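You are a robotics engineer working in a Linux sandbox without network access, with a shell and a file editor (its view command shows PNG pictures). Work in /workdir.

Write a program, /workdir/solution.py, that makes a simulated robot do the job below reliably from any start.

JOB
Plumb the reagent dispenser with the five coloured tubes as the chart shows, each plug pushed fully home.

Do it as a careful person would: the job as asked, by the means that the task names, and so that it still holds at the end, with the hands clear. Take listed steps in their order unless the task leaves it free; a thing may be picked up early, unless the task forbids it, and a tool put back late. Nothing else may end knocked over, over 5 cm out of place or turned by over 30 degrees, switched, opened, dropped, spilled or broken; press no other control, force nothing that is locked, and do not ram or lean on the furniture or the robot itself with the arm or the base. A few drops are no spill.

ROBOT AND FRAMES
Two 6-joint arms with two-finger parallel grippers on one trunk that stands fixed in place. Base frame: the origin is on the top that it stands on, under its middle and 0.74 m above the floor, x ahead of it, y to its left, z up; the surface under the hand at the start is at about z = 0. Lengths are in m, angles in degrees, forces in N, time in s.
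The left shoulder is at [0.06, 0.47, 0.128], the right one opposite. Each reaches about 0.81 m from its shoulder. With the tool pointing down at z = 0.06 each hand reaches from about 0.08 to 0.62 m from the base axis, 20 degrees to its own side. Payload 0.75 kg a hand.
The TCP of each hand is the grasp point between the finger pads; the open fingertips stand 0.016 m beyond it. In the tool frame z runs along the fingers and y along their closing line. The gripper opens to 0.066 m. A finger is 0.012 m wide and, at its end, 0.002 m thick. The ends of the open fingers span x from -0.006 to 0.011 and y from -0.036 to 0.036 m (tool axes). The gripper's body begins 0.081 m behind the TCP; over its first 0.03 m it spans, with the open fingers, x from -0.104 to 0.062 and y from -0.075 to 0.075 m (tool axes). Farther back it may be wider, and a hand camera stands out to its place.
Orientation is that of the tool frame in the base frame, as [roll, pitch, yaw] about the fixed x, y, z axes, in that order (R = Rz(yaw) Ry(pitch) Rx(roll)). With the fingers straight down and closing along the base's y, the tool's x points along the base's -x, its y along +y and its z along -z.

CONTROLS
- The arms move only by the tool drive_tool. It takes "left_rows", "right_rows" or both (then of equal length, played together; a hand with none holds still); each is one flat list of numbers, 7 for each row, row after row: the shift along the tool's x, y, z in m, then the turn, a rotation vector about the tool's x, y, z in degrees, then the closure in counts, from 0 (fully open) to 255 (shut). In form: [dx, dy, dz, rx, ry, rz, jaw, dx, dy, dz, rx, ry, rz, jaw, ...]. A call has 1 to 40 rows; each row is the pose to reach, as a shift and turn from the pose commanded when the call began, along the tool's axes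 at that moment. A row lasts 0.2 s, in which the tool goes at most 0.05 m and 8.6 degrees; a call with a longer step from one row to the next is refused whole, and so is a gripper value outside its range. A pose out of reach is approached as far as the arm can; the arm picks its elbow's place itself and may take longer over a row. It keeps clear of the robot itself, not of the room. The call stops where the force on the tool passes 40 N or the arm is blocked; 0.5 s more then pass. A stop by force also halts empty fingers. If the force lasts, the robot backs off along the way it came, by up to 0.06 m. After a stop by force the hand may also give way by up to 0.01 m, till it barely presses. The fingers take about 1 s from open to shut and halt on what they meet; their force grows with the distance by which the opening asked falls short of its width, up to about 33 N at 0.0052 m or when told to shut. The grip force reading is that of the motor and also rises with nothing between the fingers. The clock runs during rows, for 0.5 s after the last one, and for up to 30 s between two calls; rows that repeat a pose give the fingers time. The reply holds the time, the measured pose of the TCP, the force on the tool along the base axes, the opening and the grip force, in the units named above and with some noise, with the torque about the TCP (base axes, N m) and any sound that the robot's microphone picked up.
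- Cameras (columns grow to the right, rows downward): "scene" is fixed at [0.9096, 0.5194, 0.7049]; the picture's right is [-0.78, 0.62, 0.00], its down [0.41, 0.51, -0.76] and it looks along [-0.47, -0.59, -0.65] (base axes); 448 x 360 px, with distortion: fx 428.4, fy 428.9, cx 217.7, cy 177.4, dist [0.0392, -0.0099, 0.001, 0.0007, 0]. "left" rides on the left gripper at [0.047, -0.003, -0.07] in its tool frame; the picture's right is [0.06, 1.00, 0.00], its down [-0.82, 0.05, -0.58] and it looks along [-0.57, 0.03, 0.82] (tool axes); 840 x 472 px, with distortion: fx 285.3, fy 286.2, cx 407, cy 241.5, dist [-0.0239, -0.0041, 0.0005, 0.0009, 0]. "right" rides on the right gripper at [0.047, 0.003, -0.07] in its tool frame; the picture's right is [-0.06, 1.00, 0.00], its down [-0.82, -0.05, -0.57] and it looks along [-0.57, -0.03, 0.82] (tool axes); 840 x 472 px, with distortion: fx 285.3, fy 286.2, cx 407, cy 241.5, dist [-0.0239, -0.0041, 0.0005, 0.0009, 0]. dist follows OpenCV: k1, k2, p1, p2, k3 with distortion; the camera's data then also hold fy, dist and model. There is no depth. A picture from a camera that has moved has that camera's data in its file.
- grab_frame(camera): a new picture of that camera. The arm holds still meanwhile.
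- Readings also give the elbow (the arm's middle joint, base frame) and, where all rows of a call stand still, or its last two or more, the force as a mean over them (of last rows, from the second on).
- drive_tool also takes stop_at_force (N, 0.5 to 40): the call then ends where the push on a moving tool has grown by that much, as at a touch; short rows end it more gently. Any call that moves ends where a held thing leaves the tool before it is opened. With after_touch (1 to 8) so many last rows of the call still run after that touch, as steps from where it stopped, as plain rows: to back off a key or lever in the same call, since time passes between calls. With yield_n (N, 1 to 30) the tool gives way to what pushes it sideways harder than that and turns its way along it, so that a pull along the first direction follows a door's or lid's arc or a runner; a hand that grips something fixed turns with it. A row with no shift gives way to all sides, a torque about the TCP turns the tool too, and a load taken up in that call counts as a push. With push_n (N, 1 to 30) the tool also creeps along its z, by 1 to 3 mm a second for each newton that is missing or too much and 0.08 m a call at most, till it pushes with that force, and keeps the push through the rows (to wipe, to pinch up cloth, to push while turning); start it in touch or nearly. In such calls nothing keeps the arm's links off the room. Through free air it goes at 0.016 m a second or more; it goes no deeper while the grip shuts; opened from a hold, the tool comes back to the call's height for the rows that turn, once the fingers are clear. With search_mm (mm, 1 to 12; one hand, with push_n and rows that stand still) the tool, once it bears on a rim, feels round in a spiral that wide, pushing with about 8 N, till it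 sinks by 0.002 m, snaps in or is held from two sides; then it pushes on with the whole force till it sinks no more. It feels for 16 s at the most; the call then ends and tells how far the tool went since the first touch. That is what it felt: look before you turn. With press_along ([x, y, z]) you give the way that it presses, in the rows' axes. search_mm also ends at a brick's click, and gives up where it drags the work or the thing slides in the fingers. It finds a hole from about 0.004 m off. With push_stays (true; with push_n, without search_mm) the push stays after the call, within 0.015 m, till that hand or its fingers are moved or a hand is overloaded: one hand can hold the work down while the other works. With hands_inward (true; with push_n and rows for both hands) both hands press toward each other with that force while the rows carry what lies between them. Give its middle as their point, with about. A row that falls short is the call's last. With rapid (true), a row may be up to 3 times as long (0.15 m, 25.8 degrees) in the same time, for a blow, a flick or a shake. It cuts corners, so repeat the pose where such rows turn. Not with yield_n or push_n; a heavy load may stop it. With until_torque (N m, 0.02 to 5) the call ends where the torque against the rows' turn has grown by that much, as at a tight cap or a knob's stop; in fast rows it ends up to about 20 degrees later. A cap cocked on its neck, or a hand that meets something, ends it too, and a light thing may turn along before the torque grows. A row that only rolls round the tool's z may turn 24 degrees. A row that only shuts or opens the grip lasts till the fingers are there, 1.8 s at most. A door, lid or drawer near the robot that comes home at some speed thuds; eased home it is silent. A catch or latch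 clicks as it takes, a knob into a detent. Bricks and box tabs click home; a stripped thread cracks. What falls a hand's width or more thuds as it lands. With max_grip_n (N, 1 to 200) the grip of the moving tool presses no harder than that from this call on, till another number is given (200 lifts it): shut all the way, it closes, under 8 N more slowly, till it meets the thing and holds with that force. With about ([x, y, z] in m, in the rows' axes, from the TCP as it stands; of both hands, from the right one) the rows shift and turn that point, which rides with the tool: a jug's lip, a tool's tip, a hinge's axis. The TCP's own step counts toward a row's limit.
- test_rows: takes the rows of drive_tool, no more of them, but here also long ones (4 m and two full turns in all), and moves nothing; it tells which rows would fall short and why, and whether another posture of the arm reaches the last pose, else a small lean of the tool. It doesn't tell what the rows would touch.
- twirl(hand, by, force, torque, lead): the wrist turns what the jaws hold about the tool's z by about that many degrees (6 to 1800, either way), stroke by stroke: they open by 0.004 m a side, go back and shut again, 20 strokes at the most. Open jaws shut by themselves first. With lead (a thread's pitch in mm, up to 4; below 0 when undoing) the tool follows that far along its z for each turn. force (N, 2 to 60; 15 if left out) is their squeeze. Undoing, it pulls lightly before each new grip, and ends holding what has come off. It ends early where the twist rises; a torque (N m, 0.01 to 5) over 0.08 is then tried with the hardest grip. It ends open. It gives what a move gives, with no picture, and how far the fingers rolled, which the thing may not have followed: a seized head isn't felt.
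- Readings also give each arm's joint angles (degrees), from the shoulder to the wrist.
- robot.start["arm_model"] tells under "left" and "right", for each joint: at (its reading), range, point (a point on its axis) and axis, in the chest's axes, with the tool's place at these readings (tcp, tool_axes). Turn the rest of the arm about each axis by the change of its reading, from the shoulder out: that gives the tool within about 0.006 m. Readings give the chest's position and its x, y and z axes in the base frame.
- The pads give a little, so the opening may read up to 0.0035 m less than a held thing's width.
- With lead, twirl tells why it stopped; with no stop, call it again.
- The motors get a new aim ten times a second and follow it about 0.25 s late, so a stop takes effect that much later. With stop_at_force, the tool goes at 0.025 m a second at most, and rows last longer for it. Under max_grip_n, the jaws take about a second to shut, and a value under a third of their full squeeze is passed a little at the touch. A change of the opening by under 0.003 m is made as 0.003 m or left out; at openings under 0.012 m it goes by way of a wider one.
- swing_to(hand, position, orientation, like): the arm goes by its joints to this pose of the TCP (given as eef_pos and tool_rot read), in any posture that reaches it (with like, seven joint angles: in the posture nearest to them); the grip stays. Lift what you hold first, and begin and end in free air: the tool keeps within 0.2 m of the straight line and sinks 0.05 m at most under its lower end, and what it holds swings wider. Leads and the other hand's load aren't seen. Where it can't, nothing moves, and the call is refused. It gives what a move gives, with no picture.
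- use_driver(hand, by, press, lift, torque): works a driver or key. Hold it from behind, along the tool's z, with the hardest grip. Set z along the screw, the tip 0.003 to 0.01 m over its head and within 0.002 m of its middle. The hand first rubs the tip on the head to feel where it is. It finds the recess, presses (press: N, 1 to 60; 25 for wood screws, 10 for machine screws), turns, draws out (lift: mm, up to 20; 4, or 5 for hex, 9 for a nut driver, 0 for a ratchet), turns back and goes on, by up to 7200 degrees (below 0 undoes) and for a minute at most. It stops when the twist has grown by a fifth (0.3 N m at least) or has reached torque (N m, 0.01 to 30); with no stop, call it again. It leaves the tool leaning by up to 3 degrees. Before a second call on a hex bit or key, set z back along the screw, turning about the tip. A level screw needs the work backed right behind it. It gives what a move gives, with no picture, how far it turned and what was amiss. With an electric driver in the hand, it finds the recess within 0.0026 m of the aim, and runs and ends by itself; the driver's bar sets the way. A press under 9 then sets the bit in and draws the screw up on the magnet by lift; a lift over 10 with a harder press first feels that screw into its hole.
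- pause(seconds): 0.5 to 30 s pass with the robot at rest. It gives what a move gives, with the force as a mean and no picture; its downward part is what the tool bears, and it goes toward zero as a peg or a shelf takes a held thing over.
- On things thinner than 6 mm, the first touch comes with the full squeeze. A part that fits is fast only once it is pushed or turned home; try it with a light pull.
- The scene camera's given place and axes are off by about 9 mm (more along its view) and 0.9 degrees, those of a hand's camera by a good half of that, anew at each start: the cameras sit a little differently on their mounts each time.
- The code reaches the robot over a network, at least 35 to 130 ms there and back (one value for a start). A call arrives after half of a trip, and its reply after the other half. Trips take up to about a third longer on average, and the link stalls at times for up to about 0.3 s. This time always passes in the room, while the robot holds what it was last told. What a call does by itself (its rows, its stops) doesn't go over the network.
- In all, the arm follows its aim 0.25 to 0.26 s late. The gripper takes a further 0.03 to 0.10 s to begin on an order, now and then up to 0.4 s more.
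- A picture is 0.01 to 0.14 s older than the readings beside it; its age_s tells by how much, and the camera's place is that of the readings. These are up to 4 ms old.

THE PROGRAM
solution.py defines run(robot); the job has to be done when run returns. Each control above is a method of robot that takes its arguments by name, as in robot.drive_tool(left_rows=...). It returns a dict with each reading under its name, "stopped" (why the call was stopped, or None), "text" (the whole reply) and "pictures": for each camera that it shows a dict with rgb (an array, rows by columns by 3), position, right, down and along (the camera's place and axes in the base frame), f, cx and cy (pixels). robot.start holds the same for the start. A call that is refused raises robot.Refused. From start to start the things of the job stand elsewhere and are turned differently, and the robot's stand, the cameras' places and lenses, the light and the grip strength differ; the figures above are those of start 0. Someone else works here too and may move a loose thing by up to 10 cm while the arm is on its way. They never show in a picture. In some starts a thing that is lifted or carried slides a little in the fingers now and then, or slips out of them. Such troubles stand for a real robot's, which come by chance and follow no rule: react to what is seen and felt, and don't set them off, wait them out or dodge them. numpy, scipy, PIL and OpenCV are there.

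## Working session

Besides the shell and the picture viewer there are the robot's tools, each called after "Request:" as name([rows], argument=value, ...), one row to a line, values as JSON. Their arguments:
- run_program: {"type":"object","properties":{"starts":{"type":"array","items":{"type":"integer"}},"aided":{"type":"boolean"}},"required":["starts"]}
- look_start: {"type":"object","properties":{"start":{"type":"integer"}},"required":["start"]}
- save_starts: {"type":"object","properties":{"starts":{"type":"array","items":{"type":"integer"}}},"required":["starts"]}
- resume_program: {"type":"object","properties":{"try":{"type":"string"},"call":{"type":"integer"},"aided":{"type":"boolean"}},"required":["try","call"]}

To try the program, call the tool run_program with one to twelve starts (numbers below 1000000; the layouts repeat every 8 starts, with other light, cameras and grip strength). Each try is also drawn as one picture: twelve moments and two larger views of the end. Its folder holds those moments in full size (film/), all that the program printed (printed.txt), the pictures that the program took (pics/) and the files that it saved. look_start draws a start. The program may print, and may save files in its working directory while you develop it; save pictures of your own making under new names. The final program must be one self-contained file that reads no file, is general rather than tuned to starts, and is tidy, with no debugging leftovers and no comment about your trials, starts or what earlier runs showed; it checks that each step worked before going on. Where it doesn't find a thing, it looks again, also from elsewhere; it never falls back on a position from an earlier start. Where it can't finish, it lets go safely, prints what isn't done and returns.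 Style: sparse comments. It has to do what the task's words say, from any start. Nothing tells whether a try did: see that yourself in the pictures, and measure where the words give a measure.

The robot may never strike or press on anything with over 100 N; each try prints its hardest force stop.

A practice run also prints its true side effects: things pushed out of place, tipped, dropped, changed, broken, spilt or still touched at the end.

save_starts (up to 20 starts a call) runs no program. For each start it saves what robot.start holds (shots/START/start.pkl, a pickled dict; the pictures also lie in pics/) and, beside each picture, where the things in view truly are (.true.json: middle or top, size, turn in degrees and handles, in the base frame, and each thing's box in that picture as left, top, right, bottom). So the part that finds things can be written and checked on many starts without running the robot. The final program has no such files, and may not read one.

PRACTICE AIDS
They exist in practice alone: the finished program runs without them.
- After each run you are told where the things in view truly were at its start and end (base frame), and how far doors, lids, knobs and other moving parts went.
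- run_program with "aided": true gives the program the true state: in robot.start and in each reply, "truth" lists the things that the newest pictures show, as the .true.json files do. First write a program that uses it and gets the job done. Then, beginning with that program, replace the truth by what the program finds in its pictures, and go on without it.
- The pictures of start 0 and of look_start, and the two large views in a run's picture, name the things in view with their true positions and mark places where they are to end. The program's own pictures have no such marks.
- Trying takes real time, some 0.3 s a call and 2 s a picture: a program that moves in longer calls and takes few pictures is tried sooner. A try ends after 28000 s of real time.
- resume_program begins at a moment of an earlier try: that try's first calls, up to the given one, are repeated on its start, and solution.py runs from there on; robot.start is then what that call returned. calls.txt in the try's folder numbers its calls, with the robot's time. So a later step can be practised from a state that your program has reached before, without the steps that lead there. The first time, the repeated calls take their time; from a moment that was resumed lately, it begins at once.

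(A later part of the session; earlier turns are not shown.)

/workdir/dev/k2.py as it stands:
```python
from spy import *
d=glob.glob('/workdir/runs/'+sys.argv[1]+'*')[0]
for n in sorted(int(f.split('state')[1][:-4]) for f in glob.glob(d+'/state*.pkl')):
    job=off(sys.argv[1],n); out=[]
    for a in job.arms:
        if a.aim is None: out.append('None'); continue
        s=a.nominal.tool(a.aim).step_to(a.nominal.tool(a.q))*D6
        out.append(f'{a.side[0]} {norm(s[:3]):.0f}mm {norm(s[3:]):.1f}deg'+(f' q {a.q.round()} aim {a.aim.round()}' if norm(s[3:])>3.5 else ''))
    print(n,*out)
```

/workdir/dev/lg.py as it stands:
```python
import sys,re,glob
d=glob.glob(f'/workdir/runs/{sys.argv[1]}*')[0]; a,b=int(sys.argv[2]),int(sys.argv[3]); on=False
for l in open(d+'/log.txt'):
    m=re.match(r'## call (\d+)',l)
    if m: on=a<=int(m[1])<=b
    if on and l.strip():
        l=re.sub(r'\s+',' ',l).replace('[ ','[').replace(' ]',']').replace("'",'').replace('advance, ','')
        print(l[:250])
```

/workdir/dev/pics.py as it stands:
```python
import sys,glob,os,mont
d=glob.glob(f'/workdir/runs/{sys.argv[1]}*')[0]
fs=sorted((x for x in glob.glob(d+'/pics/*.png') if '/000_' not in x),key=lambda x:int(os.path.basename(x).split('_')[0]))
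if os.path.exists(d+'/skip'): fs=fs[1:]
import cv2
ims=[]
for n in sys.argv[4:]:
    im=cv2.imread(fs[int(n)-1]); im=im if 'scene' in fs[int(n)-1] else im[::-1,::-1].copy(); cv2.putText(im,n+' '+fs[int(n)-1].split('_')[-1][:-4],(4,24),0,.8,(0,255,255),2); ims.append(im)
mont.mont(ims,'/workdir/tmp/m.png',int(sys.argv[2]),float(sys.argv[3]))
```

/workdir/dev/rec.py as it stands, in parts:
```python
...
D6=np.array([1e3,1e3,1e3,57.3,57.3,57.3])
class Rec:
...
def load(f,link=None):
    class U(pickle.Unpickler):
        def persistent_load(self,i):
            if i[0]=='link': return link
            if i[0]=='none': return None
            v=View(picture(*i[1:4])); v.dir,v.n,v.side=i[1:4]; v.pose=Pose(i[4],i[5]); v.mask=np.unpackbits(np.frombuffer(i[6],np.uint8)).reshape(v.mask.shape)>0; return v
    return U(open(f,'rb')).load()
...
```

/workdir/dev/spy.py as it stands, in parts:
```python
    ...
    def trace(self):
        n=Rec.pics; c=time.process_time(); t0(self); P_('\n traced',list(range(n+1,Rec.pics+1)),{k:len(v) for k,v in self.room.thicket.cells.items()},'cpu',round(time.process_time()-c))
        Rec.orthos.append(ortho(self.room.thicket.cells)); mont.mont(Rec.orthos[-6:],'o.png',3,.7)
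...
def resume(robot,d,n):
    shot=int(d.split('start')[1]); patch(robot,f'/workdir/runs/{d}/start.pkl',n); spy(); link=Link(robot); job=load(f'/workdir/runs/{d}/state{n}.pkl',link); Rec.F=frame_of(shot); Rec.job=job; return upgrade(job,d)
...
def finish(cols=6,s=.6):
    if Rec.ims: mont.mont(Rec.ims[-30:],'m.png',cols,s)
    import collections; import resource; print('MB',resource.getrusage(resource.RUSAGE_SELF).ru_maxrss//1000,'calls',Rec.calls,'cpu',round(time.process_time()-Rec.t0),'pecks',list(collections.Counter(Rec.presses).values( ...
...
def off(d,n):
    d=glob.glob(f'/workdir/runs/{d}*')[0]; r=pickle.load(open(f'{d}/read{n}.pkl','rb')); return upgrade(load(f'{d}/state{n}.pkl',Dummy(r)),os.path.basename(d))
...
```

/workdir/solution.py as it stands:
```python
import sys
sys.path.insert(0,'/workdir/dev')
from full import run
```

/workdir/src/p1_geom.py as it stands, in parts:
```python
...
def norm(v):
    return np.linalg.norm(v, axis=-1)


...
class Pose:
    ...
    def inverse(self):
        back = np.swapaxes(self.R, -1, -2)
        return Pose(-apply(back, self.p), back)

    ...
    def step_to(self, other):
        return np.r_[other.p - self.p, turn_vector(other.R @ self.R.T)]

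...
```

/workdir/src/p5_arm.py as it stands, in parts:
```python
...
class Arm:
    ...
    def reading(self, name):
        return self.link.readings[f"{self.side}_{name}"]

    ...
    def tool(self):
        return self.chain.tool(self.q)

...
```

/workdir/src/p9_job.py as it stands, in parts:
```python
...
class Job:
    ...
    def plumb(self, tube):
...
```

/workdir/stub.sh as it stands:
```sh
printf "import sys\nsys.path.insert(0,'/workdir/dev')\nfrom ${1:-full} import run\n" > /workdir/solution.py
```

```bash
cd /workdir/dev; sed -i '1s/.*/import sys\nfrom spy import */' k2.py; python k2.py 035_start46; ls ../runs/035_start46 | grep -v 'state\|read'
```

```text
62 l 7mm 1.5deg r 3mm 0.8deg
77 l 7mm 1.5deg r 9mm 1.1deg
94 l 3mm 0.6deg r 17mm 1.6deg
109 l 6mm 0.9deg r 15mm 1.8deg
139 l 6mm 1.7deg r 7mm 1.3deg
154 l 17mm 2.3deg r 6mm 1.2deg
171 l 14mm 1.4deg r 9mm 1.2deg
185 l 17mm 2.3deg r 7mm 1.0deg
220 l 39mm 11.0deg q [131.   5.  70. -45.  95. 127.] aim [127.  12.  65. -44. 100. 119.] r 5mm 1.2deg
239 l 94mm 13.8deg q [ -2. -17. 117.  11.  76.  -3.] aim [  7. -19. 101.  -2.  85.   7.] r 11mm 1.4deg
263 l 57mm 12.0deg q [ 62.  38.  81.  76.  37. -97.] aim [ 58.  39.  77.  55.  38. -84.] r 13mm 1.6deg
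288 l 57mm 11.8deg q [  62.   36.   86.   86.   31. -105.] aim [ 58.  36.  83.  61.  31. -88.] r 10mm 1.2deg
292 l 56mm 11.8deg q [  62.   36.   86.   86.   31. -105.] aim [ 58.  36.  83.  61.  31. -88.] r 9mm 1.7deg
311 l 95mm 13.9deg q [ -2. -17. 117.  11.  76.  -3.] aim [  7. -19. 101.  -2.  85.   7.] r 17mm 2.4deg
325 l 30mm 12.8deg q [  47.    5.   92.   49.   56. -131.] aim [  51.    9.   79.   30.   62. -119.] r 9mm 1.4deg
341 l 59mm 12.0deg q [ 63.  42.  76.  80.  40. -97.] aim [ 59.  43.  72.  59.  40. -85.] r 11mm 1.3deg
345 l 58mm 12.1deg q [ 63.  42.  75.  80.  40. -97.] aim [ 59.  43.  72.  59.  40. -85.] r 9mm 1.7deg
364 l 93mm 13.7deg q [ -2. -17. 117.  11.  77.  -3.] aim [  7. -18. 101.  -2.  85.   7.] r 15mm 2.2deg
384 l 57mm 11.7deg q [ 67.  37.  82.  85.  26. -94.] aim [ 63.  38.  79.  59.  25. -77.] r 10mm 1.5deg
399 l 57mm 12.2deg q [ 63.  41.  71.  63.  39. -76.] aim [ 60.  43.  66.  43.  43. -64.] r 10mm 1.3deg
403 l 56mm 12.1deg q [ 62.  41.  71.  63.  39. -76.] aim [ 60.  43.  66.  43.  43. -64.] r 8mm 1.6deg
421 l 93mm 13.7deg q [ -2. -17. 117.  11.  77.  -3.] aim [  7. -19. 101.  -2.  85.   7.] r 14mm 1.8deg
431 l 41mm 12.6deg q [  44.   22.   90.   62.   64. -145.] aim [  43.   23.   79.   45.   68. -133.] r 11mm 1.2deg
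439 l 42mm 12.2deg q [ 42.  17. 107.  79.  58. -75.] aim [ 41.  15.  99.  60.  57. -60.] r 14mm 1.3deg
443 l 41mm 12.2deg q [ 42.  17. 107.  79.  58. -74.] aim [ 41.  15.  99.  60.  57. -60.] r 9mm 1.8deg
473 l 57mm 12.8deg q [  9. -35. 142.  16. 101.   0.] aim [ 17. -36. 130.   9. 108.  13.] r 6mm 1.2deg
511 None r 8mm 1.1deg
527 l 17mm 1.8deg r 9mm 1.1deg
546 l 13mm 1.9deg r 26mm 2.4deg
571 l 6mm 0.8deg r 12mm 1.0deg
623 l 45mm 4.2deg q [ 61.  22.  44.  36. 111. 135.] aim [ 62.  15.  64.  34.  96. 130.] r 8mm 1.5deg
631 l 314mm 22.5deg q [ 61.  36.  13.  40. 127. 144.] aim [ 53.  14. 116.  48.  45.  77.] r 8mm 1.5deg
calls.txt
film
film.png
log.txt
looks.pkl
m.png
o.png
pics
printed.txt
solution.py
start.pkl
```

```bash
cd /workdir/dev; python lg.py 035_start46 185 219 | cut -c1-260;  python lg.py 035_start46 571 700 | cut -c1-260; python - <<'E'
from spy import *
d='/workdir/runs/035_start46'
for e in pickle.load(open(d+'/looks.pkl','rb')):
    if 185<e['call']<225 or e['call']>600: T=e['pose']@e['mount'].inverse(); print(e['n'],e['call'],e['side'],e['q'].round(),T.p.round(3),T.R[:,2].round(2))
job=off('035_start46',185); print(job.arms[0].chain.low,job.arms[0].chain.high)
E
for s in 41 42 43 44 45 47; do echo $s; python k2.py 035_start$s | grep aim; done
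```

```text
## call 185 t=299 cpu=54 blue seated [valve 1] held [r] unsure [] 
 held r 64 gap 0.0144 pad [-1. -0.3 -0.6] lean 52.9 chg 0.1 0.5 53/0.58 T 52/54 
 port bottle C hd -60 fix [0.7 0.8 -0.6 0.1 0.2 0.3] 41 0.61 tip [-0.9 -0.7 4.1] tilt 0.5 
 [1N 10.1] [4N 7.4] held r 65 gap 0.0144 pad [-0.8 -0.3 -0.5] lean 52.1 chg 0.2 0.8 52/0.57 T 52/54 
 [8N 5.0] [11N 0.3 snap] [0N 0.3] home bottle C 66 -0.1 true [-1.0] d12 e21 
 traced [67, 68, 69, 70, 71, 72, 73, 74] {orange: 508, blue: 1551} cpu 4 
## call 571 t=906 cpu=109 green seated [pump IN] held [r] unsure [] 
 <drag r c573 212 deepest 13> <drag r c574 373 deepest 13> held r 174 gap 0.0129 pad [2.1 -0.1 -0.1] lean 64.2 chg 1.2 0.5 64/0.62 T 64 
 port valve OUT hd -15 fix [-0.8 0.2 -0.4 -0.1 -0.2 0.1] 39 0.63 tip [2. 0.3 0.6] tilt 0.1 
 <drag r c577 110 deepest 13> held r 175 gap 0.0129 pad [1.7 -0.1 -0.1] lean 64.3 chg 0.4 0.2 66/0.57 T 64 
 port valve OUT hd -15 fix [-0.8 0.4 -0.2 -0.1 -0.2 0.] 45 0.67 tip [-1.3 -1.7 4.] tilt 0.3 
 [1N 11.0] [4N 10.8] [1N 11.3] [4N 10.7] [7N 10.7] <drag r c589 110 deepest 13> [1N 10.6] [4N 9.5] [7N 7.8] held r 176 gap 0.0129 pad [2. -0.1 -0.1] lean 64.5 chg 0.3 0.3 65/0.55 T 64 
 [8N 4.9] [11N 0.7 snap] [0N 0.6] <drag r c599 150 deepest 6> home valve OUT 177 0.1 true [-1.0] d12 e9 
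 traced [178, 179, 180, 181, 182, 183, 184, 185] {orange: 514, blue: 1005, green: 489} cpu 5 
## call 623 t=1004 cpu=119 yellow seated [] held [] unsure [] 
 TROUBLE 631 the plug is no longer where it was [([0.117, -0.026, 0.007], -77.0, 90), ([0.084, -0.017, 0.007], -124.0, 90)] [pick, close_in] 
## call 631 t=1010 cpu=119 yellow seated [] held [] unsure [] 
64 190 right [  55.   -8.  130.   60.   56. -106.] [ 0.005 -0.164  0.155] [-0.39  0.69 -0.61]
65 195 right [  56.   -7.  131.   62.   56. -109.] [ 0.003 -0.164  0.148] [-0.4   0.69 -0.61]
66 201 right [  51.  -11.  131.   57.   61. -106.] [ 0.013 -0.189  0.162] [-0.4   0.68 -0.62]
67 206 left [ 50. -41. 126.  34.  53. 144.] [0.042 0.151 0.305] [ 0.06 -0.82 -0.57]
68 208 left [ 72.  17.  51.  12. 111.  70.] [0.024 0.009 0.32 ] [-0.24 -0.09 -0.97]
69 210 left [ 46.  23.  51.  50.  95. 133.] [ 0.157 -0.027  0.346] [-0.52 -0.62 -0.59]
70 212 left [129.  31.  43. -49. 113.  94.] [-0.235 -0.016  0.295] [ 0.64 -0.24 -0.73]
71 214 left [139.  -5.  95. -55.  88. 112.] [-0.212  0.079  0.304] [ 0.51 -0.6  -0.62]
72 216 left [138.  -6. 101. -52.  78. 124.] [-0.221  0.072  0.275] [ 0.4  -0.63 -0.67]
73 218 left [133.  16.  60. -50. 108. 106.] [-0.228  0.03   0.328] [ 0.61 -0.34 -0.72]
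74 220 left [131.   5.  70. -45.  95. 127.] [-0.218  0.035  0.347] [ 0.44 -0.5  -0.75]
75 224 right [ 34.   3. 103.  32.  80.  15.] [ 0.168 -0.231  0.178] [-0.32  0.49 -0.81]
177 601 right [  61.   58.   42.   57.  102. -109.] [0.041 0.026 0.094] [-0.87  0.23 -0.44]
178 606 left [ 84.  -2.  76.  -4. 108.  82.] [-0.02   0.098  0.311] [ 0.    0.04 -1.  ]
179 608 left [ 39.  15.  65.  44. 113.  46.] [0.148 0.087 0.318] [-0.63 -0.37 -0.68]
180 612 right [ 45.  26.  48.  47. 116.  70.] [ 0.135 -0.124  0.324] [-0.65  0.37 -0.67]
181 615 left [127.  10.  66. -47.  98. 100.] [-0.189  0.011  0.339] [ 0.54 -0.42 -0.73]
182 617 left [144.  -7. 103. -57.  88. 116.] [-0.216  0.106  0.281] [ 0.52 -0.61 -0.6 ]
183 619 left [132.  12.  74. -54.  95. 154.] [-0.217  0.013  0.305] [ 0.6  -0.47 -0.64]
184 621 left [131.   3.  87. -51.  97. 103.] [-0.174  0.062  0.294] [ 0.65 -0.37 -0.67]
185 623 left [ 61.  22.  44.  36. 111. 135.] [ 0.053 -0.008  0.35 ] [-0.52 -0.28 -0.81]
186 625 left [ 61.  35.  16.  37. 126. 141.] [ 0.067 -0.007  0.36 ] [-0.49 -0.21 -0.85]
187 627 left [ 61.  37.  13.  39. 127. 143.] [ 0.065 -0.007  0.362] [-0.5  -0.2  -0.84]
188 631 left [ 61.  36.  13.  40. 127. 144.] [ 0.061 -0.007  0.367] [-0.51 -0.22 -0.83]
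189 634 left [ 61.  37.  13.  40. 127. 144.] [ 0.062 -0.009  0.364] [-0.51 -0.22 -0.83]
[-171. -100.   20. -171.   10. -171.] [171.  66. 174. 171. 122. 171.]
41
42
457 l 9mm 1.2deg r 33mm 3.5deg q [ 35.  49.  46.  10.  71. -37.] aim [ 35.  46.  46.  10.  71. -37.]
43
44
45
47
```

```bash
cd /workdir/dev; cat > r1.py <<'E'
from spy import *
def run(robot):
    job=resume(robot,'035_start46',185)
    d0=core.drive
    def drive(arms,aims,**k):
        d0(arms,aims,**k)
        for a in arms:
            s=a.nominal.tool(a.aim).step_to(a.nominal.tool(a.q))*D6
            txt=' | '.join(l for l in job.link.readings['text'].split('\n') if not l.startswith(('left_','right_','chest','time')))
            if Rec.calls>200:
                print(Rec.calls,a.side[0],len(aims),f'{norm(s[:3]):.0f}mm {norm(s[3:]):.1f}deg',a.q.round(),txt[:400])
                if norm(s[3:])>4: print(aims[:,0].round()[::2].tolist(), a.reading('joint angles')); pickle.dump(aims,open(f'aims{Rec.calls}.pkl','wb'))
    core.drive=drive
    try:
        tube=[t for t in job.tubes if t.colour=='blue'][0]
        job.plumb(tube); job.trace()
    except Exception: print(traceback.format_exc()[-900:])
    finish()
E
cd ..; sh stub.sh r1
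```

```text
(no output)
```

Request:
resume_program(try="035_start46", call=185, aided=true)

```text
start 46: the program ran to its end; ended at 358 s after 30 calls; force stops 1, the hardest at 40 N; side effects: none; picture: runs/036_start46/film.png
truly, at the start (base frame, m): red tube middle [0.257, -0.205, 0.003]; red plug middle [0.249, -0.079, 0.007], turned -96.0 degrees; red plug middle [0.213, -0.093, 0.007], turned -87.0 degrees; yellow tube middle [0.263, 0.14, 0.003]; yellow plug middle [0.242, 0.024, 0.007], turned -66.0 degrees; yellow plug middle [0.209, 0.033, 0.007], turned -129.0 degrees; blue tube middle [0.329, 0.246, 0.004]; blue plug middle [0.32, 0.152, 0.007], turned -105.0 degrees; blue plug middle [0.262, 0.185, 0.011], turned 168.0 degrees; green tube middle [0.303, 0.082, 0.003]; green plug middle [0.32, 0.001, 0.007], turned -132.0 degrees; green plug middle [0.285, -0.001, 0.007], turned -91.0 degrees; orange tube middle [0.268, -0.218, 0.006]; orange plug middle [0.307, -0.14, 0.007], turned 83.0 degrees; orange plug middle [0.272, -0.128, 0.007], turned 77.0 degrees; dye bottle middle [0.125, -0.175, 0.064], turned 90.0 degrees
truly, at the end (base frame, m): red tube middle [0.257, -0.205, 0.003]; red plug middle [0.249, -0.079, 0.007], turned -95.0 degrees; red plug middle [0.213, -0.093, 0.007], turned -90.0 degrees; yellow tube middle [0.263, 0.14, 0.003]; yellow plug middle [0.242, 0.024, 0.007], turned -81.0 degrees; yellow plug middle [0.209, 0.033, 0.007], turned -121.0 degrees; blue tube middle [0.128, -0.044, 0.175]; blue plug middle [0.125, -0.022, 0.07], turned -131.0 degrees; blue plug middle [0.125, -0.107, 0.129], turned -70.0 degrees; green tube middle [0.303, 0.082, 0.003]; green plug middle [0.32,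 0.001, 0.007], turned -137.0 degrees; green plug middle [0.285, -0.001, 0.007], turned -91.0 degrees; orange tube middle [0.127, 0.216, 0.178]; orange plug middle [0.125, 0.192, 0.082], turned -75.0 degrees; orange plug middle [0.125, 0.272, 0.117], turned -149.0 degrees; rinse bottle middle [0.125, -0.107, 0.064], turned 90.0 degrees
13.0, 106.0], [93.0, -39.0, 84.0, 71.0, 114.0, 109.0], [95.0, -35.0, 83.0, 59.0, 115.0, 112.0], [98.0, -32.0, 83.0, 47.0, 116.0, 115.0], [100.0, -28.0, 81.0, 36.0, 117.0, 119.0], [103.0, -24.0, 78.0, 26.0, 116.0, 126.0], [105.0, -19.0, 74.0, 17.0, 116.0, 134.0], [108.0, -15.0, 71.0, 7.0, 116.0, 142.0], [111.0, -9.0, 67.0, -3.0, 116.0, 149.0], [115.0, 1.0, 64.0, -13.0, 115.0, 157.0], [120.0, 11.0, 60.0, -23.0, 114.0, 164.0], [124.0, 17.0, 58.0, -34.0, 109.0, 162.0], [128.0, 21.0, 55.0, -43.0, 104.0, 158.0]] [74.2, -9.5, 0.0, 98.4, 13.2, 101.7, 174.9]
210 l 26 451mm 58.9deg [ 35. -34. 148.  35. 112. 168.] left hand out of reach, approached as far as the arm can: row 8 (row 8: the arm would meet the robot's body; short by 0.024 m and 9.0 degrees) | left joints allow a turn about the tool's z of: [110.0, 0.0]
[[125.0, 21.0, 58.0, -42.0, 101.0, 158.0], [115.0, 15.0, 65.0, -31.0, 102.0, 161.0], [105.0, 10.0, 72.0, -20.0, 102.0, 164.0], [95.0, 5.0, 79.0, -9.0, 103.0, 166.0], [85.0, -0.0, 86.0, 2.0, 104.0, 169.0], [76.0, -5.0, 92.0, 13.0, 104.0, 172.0], [67.0, -6.0, 95.0, 24.0, 107.0, 172.0], [60.0, -4.0, 93.0, 35.0, 110.0, 169.0], [52.0, -3.0, 92.0, 46.0, 112.0, 166.0], [48.0, -0.0, 91.0, 54.0, 113.0, 159.0], [49.0, 7.0, 86.0, 55.0, 102.0, 156.0], [50.0, 12.0, 82.0, 54.0, 89.0, 156.0], [52.0, 15.0, 81.0, 51.0, 77.0, 158.0]] [35.3, -34.2, 0.0, 148.2, 34.8, 112.4, 168.4]
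212 l 37 445mm 54.5deg [ 35. -34. 148.  35. 112. 168.] left hand out of reach, approached as far as the arm can: row 1 (row 1: the arm would meet the robot's body; short by 0.048 m and 6.0 degrees) | left joints allow a turn about the tool's z of: [110.0, 0.0]
[[51.0, 9.0, 87.0, 50.0, 75.0, 159.0], [48.0, -1.0, 101.0, 45.0, 83.0, 161.0], [44.0, -10.0, 116.0, 40.0, 91.0, 162.0], [41.0, -20.0, 130.0, 36.0, 98.0, 163.0], [37.0, -29.0, 144.0, 31.0, 106.0, 165.0], [35.0, -35.0, 156.0, 22.0, 109.0, 163.0], [34.0, -35.0, 164.0, 8.0, 106.0, 157.0], [26.0, -29.0, 156.0, -3.0, 101.0, 153.0], [19.0, -22.0, 144.0, -7.0, 102.0, 154.0], [15.0, -15.0, 130.0, -6.0, 104.0, 155.0], [17.0, -8.0, 119.0, 1.0, 103.0, 153.0], [18.0, -3.0, 109.0, 8.0, 99.0, 152.0], [19.0, 0.0, 103.0, 15.0, 91.0, 153.0], [20.0, 4.0, 96.0, 23.0, 83.0, 153.0], [22.0, 7.0, 90.0, 31.0, 76.0, 154.0], [25.0, 8.0, 89.0, 43.0, 76.0, 157.0], [32.0, 10.0, 89.0, 51.0, 74.0, 159.0], [39.0, 12.0, 88.0, 57.0, 72.0, 161.0], [47.0, 14.0, 87.0, 64.0, 70.0, 163.0]] [35.2, -34.2, 0.0, 148.3, 34.8, 112.4, 168.2]
MB 263 calls 215 cpu 12 pecks [1] homes [-0.2]
```

```bash
cd /workdir; head -c 2600 runs/036_start46/printed.txt; grep -n "MAST" src/*.py | cut -c1-200
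```

```text
202 r 4 10mm 1.5deg [  39.  -17.  128.   51.   75. -104.] right joints allow a turn about the tool's z of: [270.0, -70.0]
203 r 20 9mm 1.8deg [  7. -18. 102.  -1.  85.   7.] right joints allow a turn about the tool's z of: [160.0, -180.0]
204 l 20 6mm 1.1deg [ 50. -41. 126.  34.  53. 144.] left joints allow a turn about the tool's z of: [320.0, -30.0]
205 l 1 6mm 0.6deg [ 50. -41. 126.  34.  53. 144.] left joints allow a turn about the tool's z of: [320.0, -30.0]
208 l 50 282mm 88.0deg [ 74.  -9.  98.  13. 102. 175.] left hand out of reach, approached as far as the arm can: row 19 (row 19: joint 6 at its end (1 is at the shoulder); short by 0.013 m and 3.0 degrees) | left joints allow a turn about the tool's z of: [350.0, 0.0]
[[49.0, -43.0, 123.0, 41.0, 57.0, 142.0], [48.0, -46.0, 119.0, 52.0, 65.0, 137.0], [48.0, -49.0, 115.0, 62.0, 72.0, 133.0], [47.0, -51.0, 112.0, 72.0, 78.0, 129.0], [46.0, -53.0, 108.0, 81.0, 84.0, 126.0], [46.0, -55.0, 105.0, 90.0, 90.0, 123.0], [46.0, -57.0, 102.0, 98.0, 95.0, 119.0], [51.0, -58.0, 100.0, 103.0, 98.0, 116.0], [57.0, -58.0, 97.0, 109.0, 101.0, 113.0], [62.0, -58.0, 95.0, 115.0, 103.0, 110.0], [68.0, -57.0, 93.0, 117.0, 106.0, 107.0], [80.0, -49.0, 88.0, 99.0, 110.0, 106.0], [90.0, -43.0, 85.0, 83.0, 113.0, 106.0], [93.0, -39.0, 84.0, 71.0, 114.0, 109.0], [95.0, -35.0, 83.0, 59.0, 115.0, 112.0], [98.0, -32.0, 83.0, 47.0, 116.0, 115.0], [100.0, -28.0, 81.0, 36.0, 117.0, 119.0], [103.0, -24.0, 78.0, 26.0, 116.0, 126.0], [105.0, -19.0, 74.0, 17.0, 116.0, 134.0], [108.0, -15.0, 71.0, 7.0, 116.0, 142.0], [111.0, -9.0, 67.0, -3.0, 116.0, 149.0], [115.0, 1.0, 64.0, -13.0, 115.0, 157.0], [120.0, 11.0, 60.0, -23.0, 114.0, 164.0], [124.0, 17.0, 58.0, -34.0, 109.0, 162.0], [128.0, 21.0, 55.0, -43.0, 104.0, 158.0]] [74.2, -9.5, 0.0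, 98.4, 13.2, 101.7, 174.9]
210 l 26 451mm 58.9deg [ 35. -34. 148.  35. 112. 168.] left hand out of reach, approached as far as the arm can: row 8 (row 8: the arm would meet the robot's body; short by 0.024 m and 9.0 degrees) | left joints allow a turn about the tool's z of: [110.0, 0.0]
[[125.0, 21.0, 58.0, -42.0, 101.0, 158.0], [115.0, 15.0, 65.0, -31.0, 102.0, 161.0], [105.0, 10.0, 72.0, -20.0, 102.0, 164.0], [95.0, 5.0, 79.0, -9.0, 103.0, 166.0], [85.0, -0.0, 86.0, 2.0, 104.0, 169.0], [76.0, -5.0, 92.0, 13.0, 104.0, 172.0], [67.0, -6.0, 95.0, 24.0, 107.0, 172.0], [60.0, -4.0, 93.0, 35.0, 110.0, 169.0], [52.0, -3.0, 92.0, 46.0, 112.0, 166.0], [48.0, -0.0, 91.0, 54.0, 113.0, 159.0], [49.0, 7.0, 86.0, 55.0, 102.0, 156.0], [50.0, 12.0, 82.0, 54.0, 89.0, 156.0], [52.0, 15.0, 81.0, 51.0, 77.0, 158.0]] src/p2_model.py:21:MAST = Post((0, 0), 0.05, (0, 1.0))
src/p6_room.py:67:        return [Group(HULL, DISPENSER + stems), TABLE, MAST.placed(self.base)] + self.chart + self.hanging
src/p6_room.py:70:        return DISPENSER + [part for port in self.plugged for part in stem(port)] + self.chart + [MAST.placed(self.base)]
```

View /workdir/runs/036_start46/film.png

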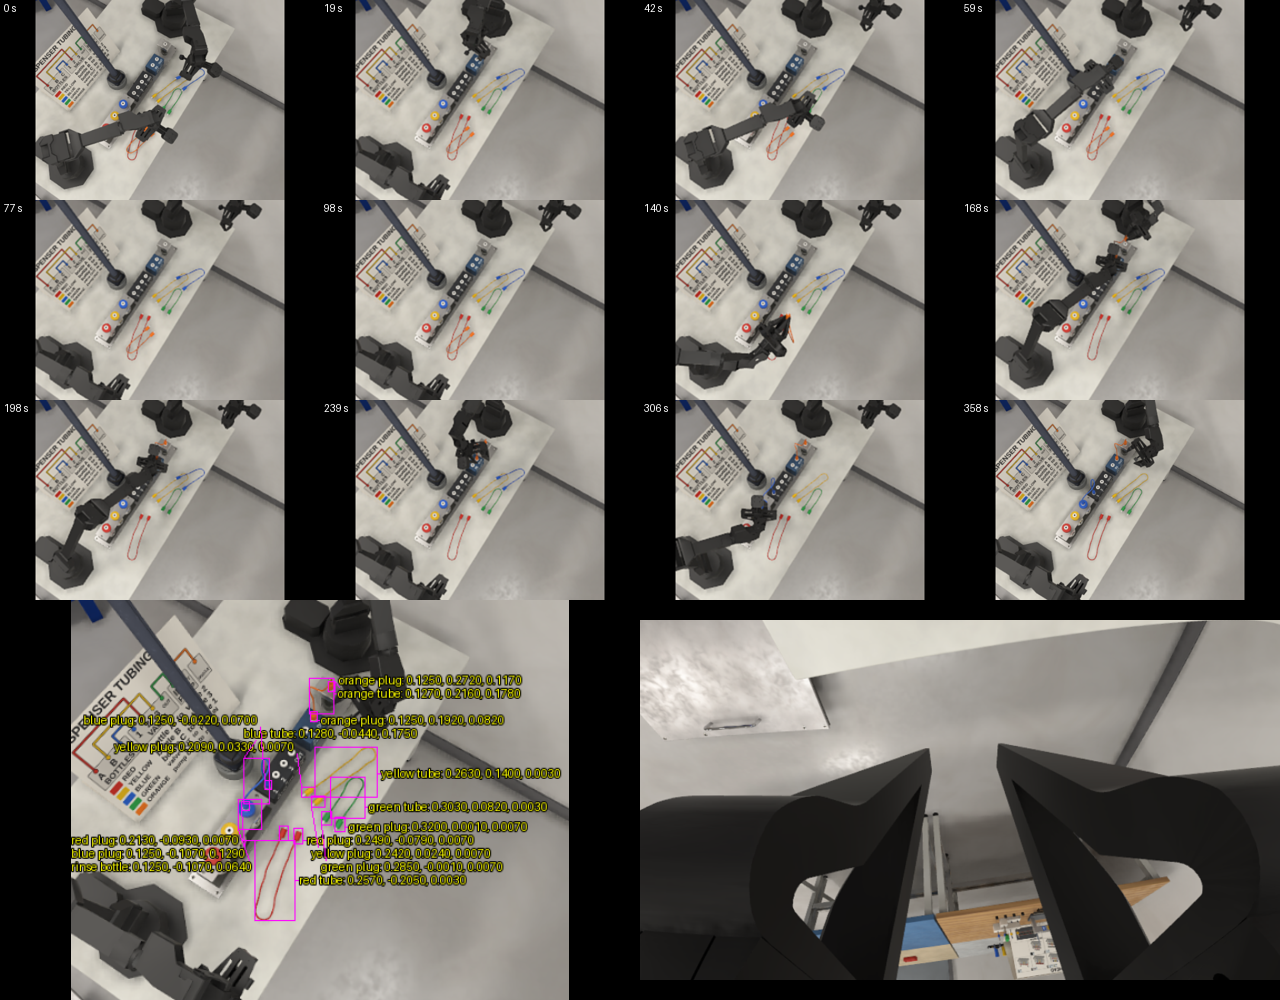

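```bash
cd /workdir/dev; python lg.py 035_start44 0 999 | grep -v '^ follow\|^ port\|^ \[' | cut -c1-215 | sed -n '1,200p' | awk '/yellow seated/{p=1} p' | head -120
```

```text
## call 300 t=489 cpu=71 yellow seated [] held [] unsure [] 
 <drag l c309 554 deepest 19> follow 92 [-0. 0.1 0.2 -0.2 -0.3 -0.1] tilt 90 
 <drag l c311 1224 deepest 34> <drag l c313 1642 deepest 34> held l 93 gap 0.0147 pad [0.1 0.1 -1.1] lean 52.7 chg 0.5 0.4 53/0.61 T -127/53 
## call 315 t=516 cpu=73 yellow seated [] held [l] unsure [] 
 <drag l c315 200 deepest 13> hanging want [0.11 0.06 0.13] at [0.111 0.063 0.113] held l [0.115 0.043 0.531] [0.09 -0.37 0.92] tilt 19 cost 2.9 lean 47 clear 16 
 held l 99 gap 0.0147 pad [-0.1 0.1 -1.1] lean 52.5 chg 0.2 0.3 52/0.56 T 53/97 
 held r 100 gap 0.0143 pad [0.4 -0. -0.6] lean 48.1 chg 0.6 1.1 49/0.59 T 49/75 
## call 334 t=542 cpu=77 yellow seated [] held [l, r] unsure [] 
 TROUBLE 336 the arm was stopped: stopped in row 19 (right hand): the force on the tool passed its limit at 40 N (the readings are from after the stop); the commanded pose is now the measured one [([0.02, -0.101, 0.
## call 338 t=556 cpu=80 yellow seated [] held [l] unsure [] 
 hanging want [0.11 0.06 0.13] at [0.126 0.033 0.136] held l [0.131 0.052 0.529] [0.37 -0.11 0.92] tilt 54 cost 3.3 lean 65 clear 15 
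 <drag r c351 457 deepest 13> follow 104 [1.6 -0.6 1.3 -0.3 2.1 6.] tilt 64 
 <drag r c353 222 deepest 9> 
 TROUBLE 356 the fingers did not close on the plug [([0.161, 0.039, 0.141], 23.0, 61), ([0.131, 0.051, 0.531], -17.0, 157)] [catch, close_in, grab] 
## call 357 t=588 cpu=84 yellow seated [] held [l] unsure [] 
 hanging want [0.14 0.03 0.1] at [0.057 0.175 0.137] held l [0.159 0.022 0.501] [0.37 -0.1 0.92] tilt 70 cost [] lean [] clear [] 
 TROUBLE 364 the hanging tube has caught on something [([0.056, 0.175, 0.137], -56.0, 70), ([0.158, 0.022, 0.503], -17.0, 157)] [catch] 
## call 364 t=604 cpu=87 yellow seated [] held [l] unsure [] STUCK 
 laid l [0.166 0.419 0.01] 90 dip 0 
## call 368 t=614 cpu=88 yellow seated [] held [] unsure [] 
 TROUBLE 378 the plug is no longer where it was [([0.081, 0.147, 0.01], 40.0, 81), ([0.146, 0.376, 0.01], -39.0, 105)] [pick, close_in] 
## call 378 t=630 cpu=89 yellow seated [] held [] unsure [] 
 held l 114 gap 0.0147 pad [-0.7 0.1 -0.1] lean 64.3 chg 2.0 3.8 67/0.65 T -128/68 
## call 394 t=645 cpu=90 yellow seated [] held [l] unsure [] 
 hanging want [0.11 0.06 0.1] at [0.077 0.145 0.1] held l [0.119 0.058 0.501] [0.18 -0.05 0.98] tilt 53 cost 8.5 lean 75 clear 14 
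 hanging want [0.11 0.06 0.1] at [0.067 0.137 0.136] held l [0.127 -0.036 0.505] [0.16 -0.1 0.98] tilt 42 cost 13.0 lean 75 clear 10 
 TROUBLE 408 the hanging tube has caught on something [([0.066, 0.136, 0.136], 159.0, 42), ([0.125, -0.035, 0.507], -150.0, 173)] [catch] 
## call 408 t=676 cpu=94 yellow seated [] held [l] unsure [] 
 hanging want [0.11 0.06 0.13] at [0.087 0.137 0.128] held l [0.121 0.059 0.534] [0.18 -0.04 0.98] tilt 53 cost 16.4 lean 90 clear 17 
 hanging want [0.11 0.06 0.1] at [0.074 0.134 0.128] held l [0.123 -0.026 0.504] [0.17 -0.08 0.98] tilt 48 cost 8.8 lean 90 clear 17 
 TROUBLE 422 the hanging tube has caught on something [([0.072, 0.133, 0.13], 161.0, 45), ([0.122, -0.026, 0.507], -150.0, 172)] [catch] 
## call 422 t=710 cpu=98 yellow seated [] held [l] unsure [] STUCK 
 laid l [0.165 0.42 0.01] 75 dip 0 
## call 426 t=721 cpu=99 yellow seated [] held [] unsure [] 
 held l 129 gap 0.0147 pad [-0.7 0.2 0.6] lean 63.2 chg 2.2 3.3 65/0.66 T -129/69 
## call 442 t=741 cpu=100 yellow seated [] held [l] unsure [] 
 hanging want [0.11 0.06 0.13] at [0.091 0.148 0.13] held l [0.121 0.055 0.534] [0.2 -0.05 0.98] tilt 57 cost 13.6 lean 115 clear 17 
 <drag r c450 1197 deepest 9> hanging want [0.11 0.06 0.1] at [0.078 0.14 0.134] held l [0.114 -0.038 0.502] [0.19 -0.09 0.98] tilt 44 cost 12.9 lean 90 clear 17 
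 TROUBLE 456 the hanging tube has caught on something [([0.076, 0.14, 0.135], 145.0, 43), ([0.112, -0.037, 0.505], -152.0, 173)] [catch] 
## call 456 t=782 cpu=106 yellow seated [] held [l] unsure [] 
 hanging want [0.14 0.03 0.1] at [0.085 0.151 0.119] held l [0.152 0.029 0.506] [0.2 -0.05 0.98] tilt 44 cost 9.4 lean 90 clear 17 
 TROUBLE 464 the hanging tube has caught on something [([0.083, 0.15, 0.119], 164.0, 46), ([0.149, 0.029, 0.508], -136.0, 174)] [catch] 
## call 464 t=804 cpu=109 yellow seated [] held [l] unsure [] STUCK 
 laid l [0.165 0.42 0.01] 90 dip 0 
## call 468 t=815 cpu=110 yellow seated [] held [] unsure [] 
 TROUBLE 478 the plug is no longer where it was [([0.096, 0.136, 0.012], 2.0, 62), ([0.154, 0.392, 0.011], -47.0, 107)] [pick, close_in] 
## call 478 t=830 cpu=111 yellow seated [] held [] unsure [] 
 held l 145 gap 0.0147 pad [-2.3 0.1 -1.1] lean 79.2 chg 1.2 9.2 88/0.44 T -126/86 
## call 494 t=844 cpu=112 yellow seated [] held [l] unsure [] 
 limit 4 force 5.9 gap 0.0155 pad [0.1804 0.357 0.0151] hd 45 lean 53 F [2.0, -1.2, 1.6] [([0.107, 0.129, 0.013], 19.0, 55), ([0.182, 0.356, 0.02], -62.0, 123)] 
 held l 146 gap 0.0147 pad [-3.3 0.2 -1.4] lean 72.3 chg 1.6 19.3 58/0.45 81/0.45 72/0.46 T -152/78 
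## call 504 t=855 cpu=113 yellow seated [] held [l] unsure [] 
 limit 4 force 5.8 gap 0.0154 pad [0.183 0.326 0.0122] hd 45 lean 53 F [-0.6, 1.3, 1.8] [([0.122, 0.13, 0.013], 31.0, 57), ([0.184, 0.326, 0.018], -59.0, 114)] 
 held l 147 gap 0.0147 pad [-3.2 0.2 -1.4] lean 71.7 chg 1.2 18.7 58/0.45 72/0.46 58/0.46 T -152/78 
## call 514 t=865 cpu=114 yellow seated [] held [l] unsure [] 
 limit 4 force 5.6 gap 0.0154 pad [0.1822 0.3267 0.0125] hd 45 lean 53 F [1.7, -1.0, 2.5] [([0.125, 0.127, 0.012], 37.0, 61), ([0.184, 0.326, 0.018], -59.0, 115)] 
 held l 148 gap 0.0147 pad [-3.3 0.2 -1.4] lean 71.8 chg 1.2 18.8 59/0.45 72/0.45 58/0.45 T -152/78 
## call 524 t=876 cpu=115 yellow seated [] held [l] unsure [] 
 hanging want [0.11 0.06 0.1] at [0.103 0.15 0.102] held l [0.111 0.059 0.503] [0.05 -0.01 1.] tilt 58 cost 13.2 lean 90 clear 8 
 hanging want [0.11 0.06 0.1] at [0.077 0.138 0.128] held l [0.097 -0.032 0.5] [0.05 -0.02 1.] tilt 46 cost 9.0 lean 90 clear 17 
 TROUBLE 538 the hanging tube has caught on something [([0.075, 0.136, 0.13], 152.0, 48), ([0.095, -0.032, 0.502], -151.0, 178)] [catch] 
 laid l [0.166 0.421 0.009] 75 dip 0 
 traced [154, 155, 156, 157, 158, 159, 160, 161] {orange: 560, blue: 698, red: 506} cpu 4 
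## call 563 t=973 cpu=126 green seated [] held [] unsure [] 
 held r 166 gap 0.0147 pad [-0.3 -0. -6.5] lean 122.9 chg 2.9 2.0 124/0.44 T -61/121 
## call 578 t=988 cpu=126 green seated [] held [r] unsure [] 
 limit 4 force 5.8 gap 0.0155 pad [0.1385 -0.112 0.0212] hd -45 lean 78 F [2.0, 1.4, 2.5] [([0.207, -0.068, 0.007], 49.0, 90), ([0.142, -0.115, 0.028], -48.0, 132)] 
 held r 167 gap 0.013 pad [-2.4 0.3 -7.2] lean 97.3 chg 4.4 19.4 81/0.44 110/0.41 97/0.45 T -113/89 
## call 588 t=1002 cpu=127 green seated [] held [r] unsure [] 
 limit 4 force 5.8 gap 0.0138 pad [0.1604 -0.2287 0.0196] hd -75 lean 53 F [-4.2, -5.1, 0.9] [([0.201, -0.09, 0.007], 104.0, 90), ([0.162, -0.232, 0.028], -116.0, 126)] 
 held r 168 gap 0.0128 pad [-3.1 -0.3 -5.6] lean 72.1 chg 3.8 19.1 72/0.52 84/0.49 72/0.53 T -155/81 
## call 597 t=1013 cpu=128 green seated [] held [r] unsure [] 
 limit 4 force 5.7 gap 0.0136 pad [0.1613 -0.2359 0.0102] hd -75 lean 53 F [-7.8, -6.0, 0.1] [([0.202, -0.097, 0.007], 101.0, 90), ([0.163, -0.24, 0.018], -127.0, 118)] 
 held r 169 gap 0.0128 pad [-3.1 -0.3 -5.7] lean 72.4 chg 2.1 19.4 72/0.52 72/0.52 72/0.52 T -154/80 
## call 607 t=1024 cpu=129 green seated [] held [r] unsure [] 
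 laid r [0.165 -0.39 0.009] -90 dip 0 
## call 613 t=1041 cpu=131 green seated [] held [] unsure [] 
 held r 174 gap 0.0142 pad [-1. -0.1 0.7] lean 115.1 chg 0.6 0.3 115/0.49 T -153/113 
## call 629 t=1055 cpu=132 green seated [] held [r] unsure [] 
 limit 4 force 6.5 gap 0.015 pad [0.1718 -0.3213 0.0192] hd -120 lean 70 F [1.4, 0.7, 2.4] [([0.225, -0.281, -0.164], 102.0, 17), ([0.173, -0.32, 0.022], 117.0, 133)] 
 held r 175 gap 0.0128 pad [-5.9 0.1 -1.3] lean 101.2 chg 4.8 31.0 78/0.39 101/0.46 89/0.46 T -128/86 
## call 639 t=1066 cpu=133 green seated [] held [r] unsure [] 
 hanging want [0.14 0.06 0.07] at [0.129 0.039 0.099] held r [0.134 0.033 0.344] [-0.06 -0.54 0.84] tilt 13 cost 1.4 lean 59 clear 16 
 held l 180 gap 0.0129 pad [-0.5 0.2 -1.3] lean 58.2 chg 0.4 0.8 58/0.63 T 58/79 
 held r 181 gap 0.0128 pad [-5. -0.1 -0.4] lean 95.6 chg 1.0 5.6 90/0.58 T 82/98 
## call 655 t=1088 cpu=135 green seated [] held [l, r] unsure [] 
 <drag l c657 131 deepest 11> held l 182 gap 0.0128 pad [-0.5 0.2 -1.3] lean 58.4 chg 0.0 0.1 58/0.60 T 58 
## call 671 t=1114 cpu=139 green seated [valve OUT] held [r] unsure [] 
 <drag l c671 105 deepest 7> 
 TROUBLE 672 no room to right the plug [([0.0, 0.036, 0.07], -176.0, 0), ([-0.063, -0.02, 0.178], -124.0, 8)] [regrip, true_up] 
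## call 672 t=1123 cpu=140 green seated [valve OUT] held [r] unsure [] 
 TROUBLE 672 no room to right the plug [([0.0, 0.036, 0.07], -176.0, 0), ([-0.063, -0.02, 0.178], -124.0, 8)] [regrip, true_up] 
## call 672 t=1123 cpu=141 green seated [valve OUT] held [r] unsure [] STUCK 
 <drag r c672 1073 deepest 11> laid r [0.117 -0.06 0.011] -60 dip 15 
## call 676 t=1133 cpu=143 green seated [valve OUT] held [] unsure [] 
 held l 189 gap 0.013 pad [2. -0.1 -0.5] lean 88.2 chg 0.6 2.1 88/0.67 T 8/90 
## call 693 t=1160 cpu=144 green seated [valve OUT] held [l] unsure [] 
 laid l [0.091 0.062 0.007] 0 dip 0 
## call 698 t=1168 cpu=145 green seated [valve OUT] held [] unsure [] 
 <drag l c707 193 deepest 10> follow 193 [0.2 1.3 1.1 -0. 1.3 -0.8] tilt 56 
 <drag l c709 252 deepest 13> <drag l c712 211 deepest 13> held l 194 gap 0.0143 pad [0.3 0.1 -2.5] lean 74.3 chg 0.9 0.8 74/0.56 T -36/75 
## call 714 t=1186 cpu=147 green seated [valve OUT] held [l] unsure [] 
 laid l [0.115 0.031 0.009] -30 dip 0 
## call 718 t=1194 cpu=149 green seated [valve OUT] held [] unsure [] 
 TROUBLE 727 a pose is out of reach [([0.0, 0.036, 0.07], -176.0, 0), ([0.056, 0.037, 0.014], -164.0, 53)] [pick, close_in, settle, slide, straight] 
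## call 727 t=1212 cpu=150 green seated [valve OUT] held [] unsure [] 
 TROUBLE 736 the plug is no longer where it was [([0.0, 0.036, 0.07], -176.0, 0), ([0.056, 0.037, 0.014], -164.0, 53)] [pick, close_in] 
## call 736 t=1228 cpu=151 green seated [valve OUT] held [] unsure [] 
 held l 205 gap 0.0129 pad [1.3 0.2 0.] lean 71.9 chg 1.5 7.0 79/0.44 T -8/79 
## call 752 t=1248 cpu=153 green seated [valve OUT] held [l] unsure [] 
 laid l [0.114 -0.001 0.02] 90 dip 45 
## call 756 t=1256 cpu=154 green seated [valve OUT] held [] unsure [] 
 held r 210 gap 0.0128 pad [-1. 0.1 -1.3] lean 66.6 chg 1.0 1.4 -67/0.67 T -69/20 
## call 773 t=1278 cpu=156 green seated [valve OUT] held [r] unsure [] 
 laid r [0.115 -0.061 0.018] -61 dip 45 
## call 777 t=1285 cpu=157 green seated [valve OUT] held [] unsure [] 
 TROUBLE 789 the plug is no longer where it was [([0.0, 0.036, 0.07], -176.0, 0), ([0.052, 0.035, 0.015], -177.0, 49)] [pick, close_in] 
## call 789 t=1311 cpu=160 green seated [valve OUT] held [] unsure [] 
 <drag l c795 190 deepest 7> follow 217 [0.4 0.3 2. 17.2 25.2 -28.] tilt 50 
```

View /workdir/runs/035_start44/film.png

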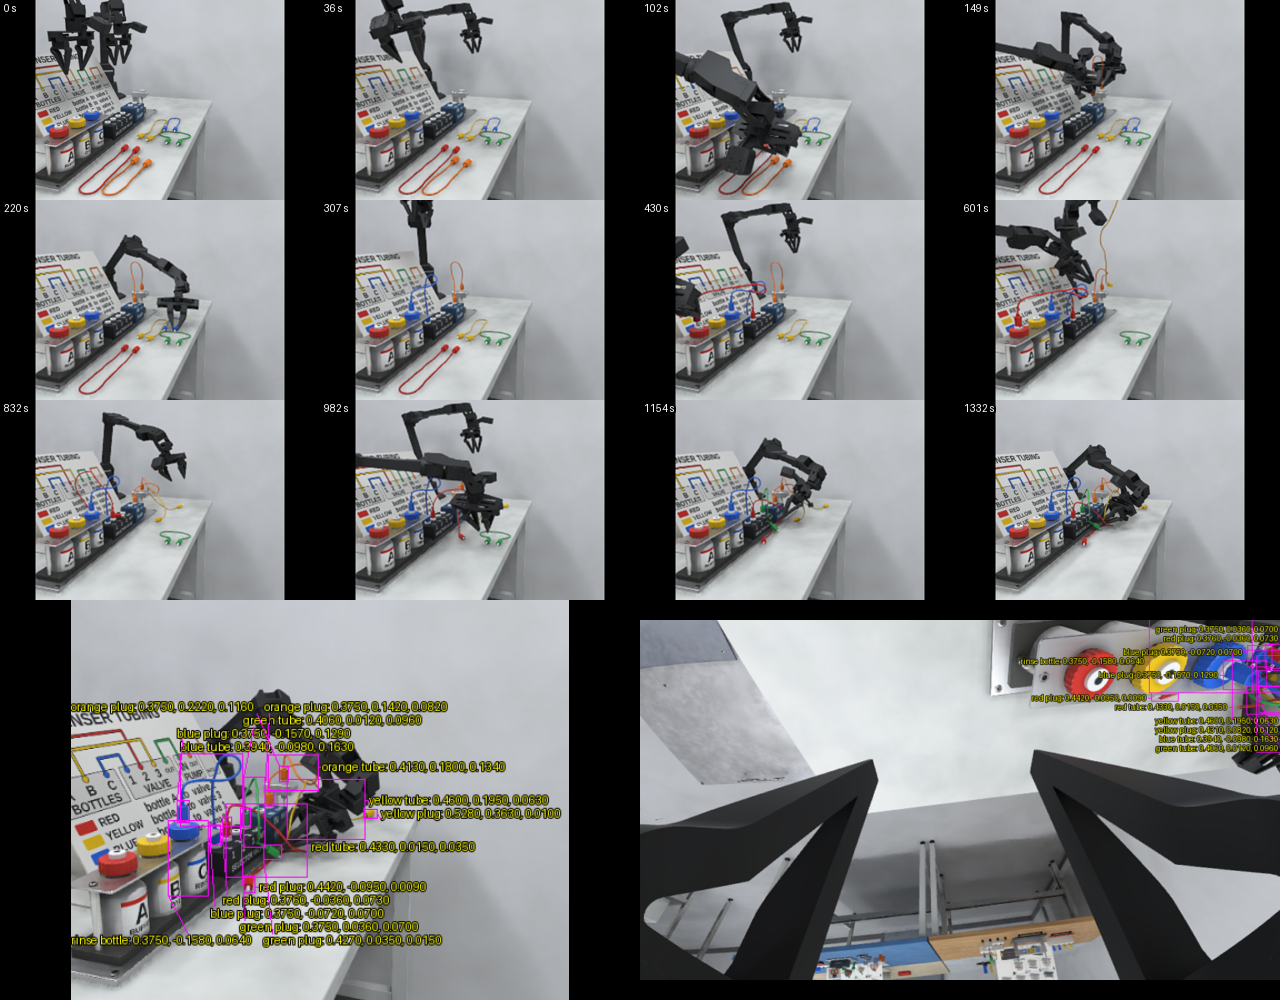

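```bash
cd /workdir/dev; grep -A1 "TROUBLE 336" ../runs/035_start44/log.txt | cut -c150-500; grep stacked ../runs/035_start44/log.txt; python lg.py 035_start44 200 299 | grep -v '^ follow\|^ \[' | cut -c1-200;  python pics.py 035_start44 3 0.55 85 86 87 90 93 95 96 99 100 101 102 103
```

```text
p); the commanded pose is now the measured one [([0.02, -0.101, 0.176], 2.0, 19), ([-0.025, -0.05, 0.164], -132.0, 10)] ['advance', 'carry', 'follow', 'drive']

stacked [('green', 'blue')] [('orange', {'l': 'nozzle', 'r': 'pump OUT'}), ('blue', {'l': 'valve 1', 'r': 'bottle C'}), ('red', {'l': 'valve 2', 'r': 'bottle A'}), ('yellow', {'l': 'valve 3', 'r': 'bottle B'}), ('green', {'r': 'pump IN', 'l': 'valve OUT'})]
## call 214 t=342 cpu=53 red seated [] held [r] unsure [] 
 hanging want [0.11 0. 0.07] at [0.095 -0.001 0.053] held r [0.113 0.024 0.492] [0.09 0.37 0.92] tilt 47 cost 4.9 lean 65 clear 13 
 hanging want [0.11 0. 0.07] at [0.103 -0.001 0.064] held r [0.129 0.027 0.507] [0.09 0.38 0.92] tilt 3 cost 2.5 lean 53 clear 16 
 held l 74 gap 0.0141 pad [1. 0.1 -0.1] lean 52.4 chg 0.3 0.3 52/0.58 T 46/53 
 held r 75 gap 0.0147 pad [0.4 -0.1 -3.2] lean 53.2 chg 0.2 0.3 53/0.49 T 53/99 
## call 239 t=387 cpu=59 red seated [] held [l, r] unsure [] 
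 held l 76 gap 0.014 pad [0.6 0.2 -0.] lean 53.0 chg 0.4 0.6 54/0.53 T 52/54 
 port valve 2 hd 110 fix [-0.3 -0.8 0.5 0.1 0.4 -0.2] 46 0.75 tip [0.5 -2.2 5.3] tilt 0.7 
## call 255 t=414 cpu=63 red seated [valve 2] held [r] unsure [] 
 held r 79 gap 0.0147 pad [-0.3 -0.1 -3.2] lean 52.8 chg 0.7 0.5 53/0.43 T 52/54 
 port bottle A hd -95 fix [0.7 0.4 -0.9 0.1 0.2 0.2] 46 0.71 tip [-0.8 0. 3.2] tilt 0.4 
 traced [82, 83, 84, 85, 86, 87, 88] {orange: 470, blue: 604, red: 821} cpu 5 
```

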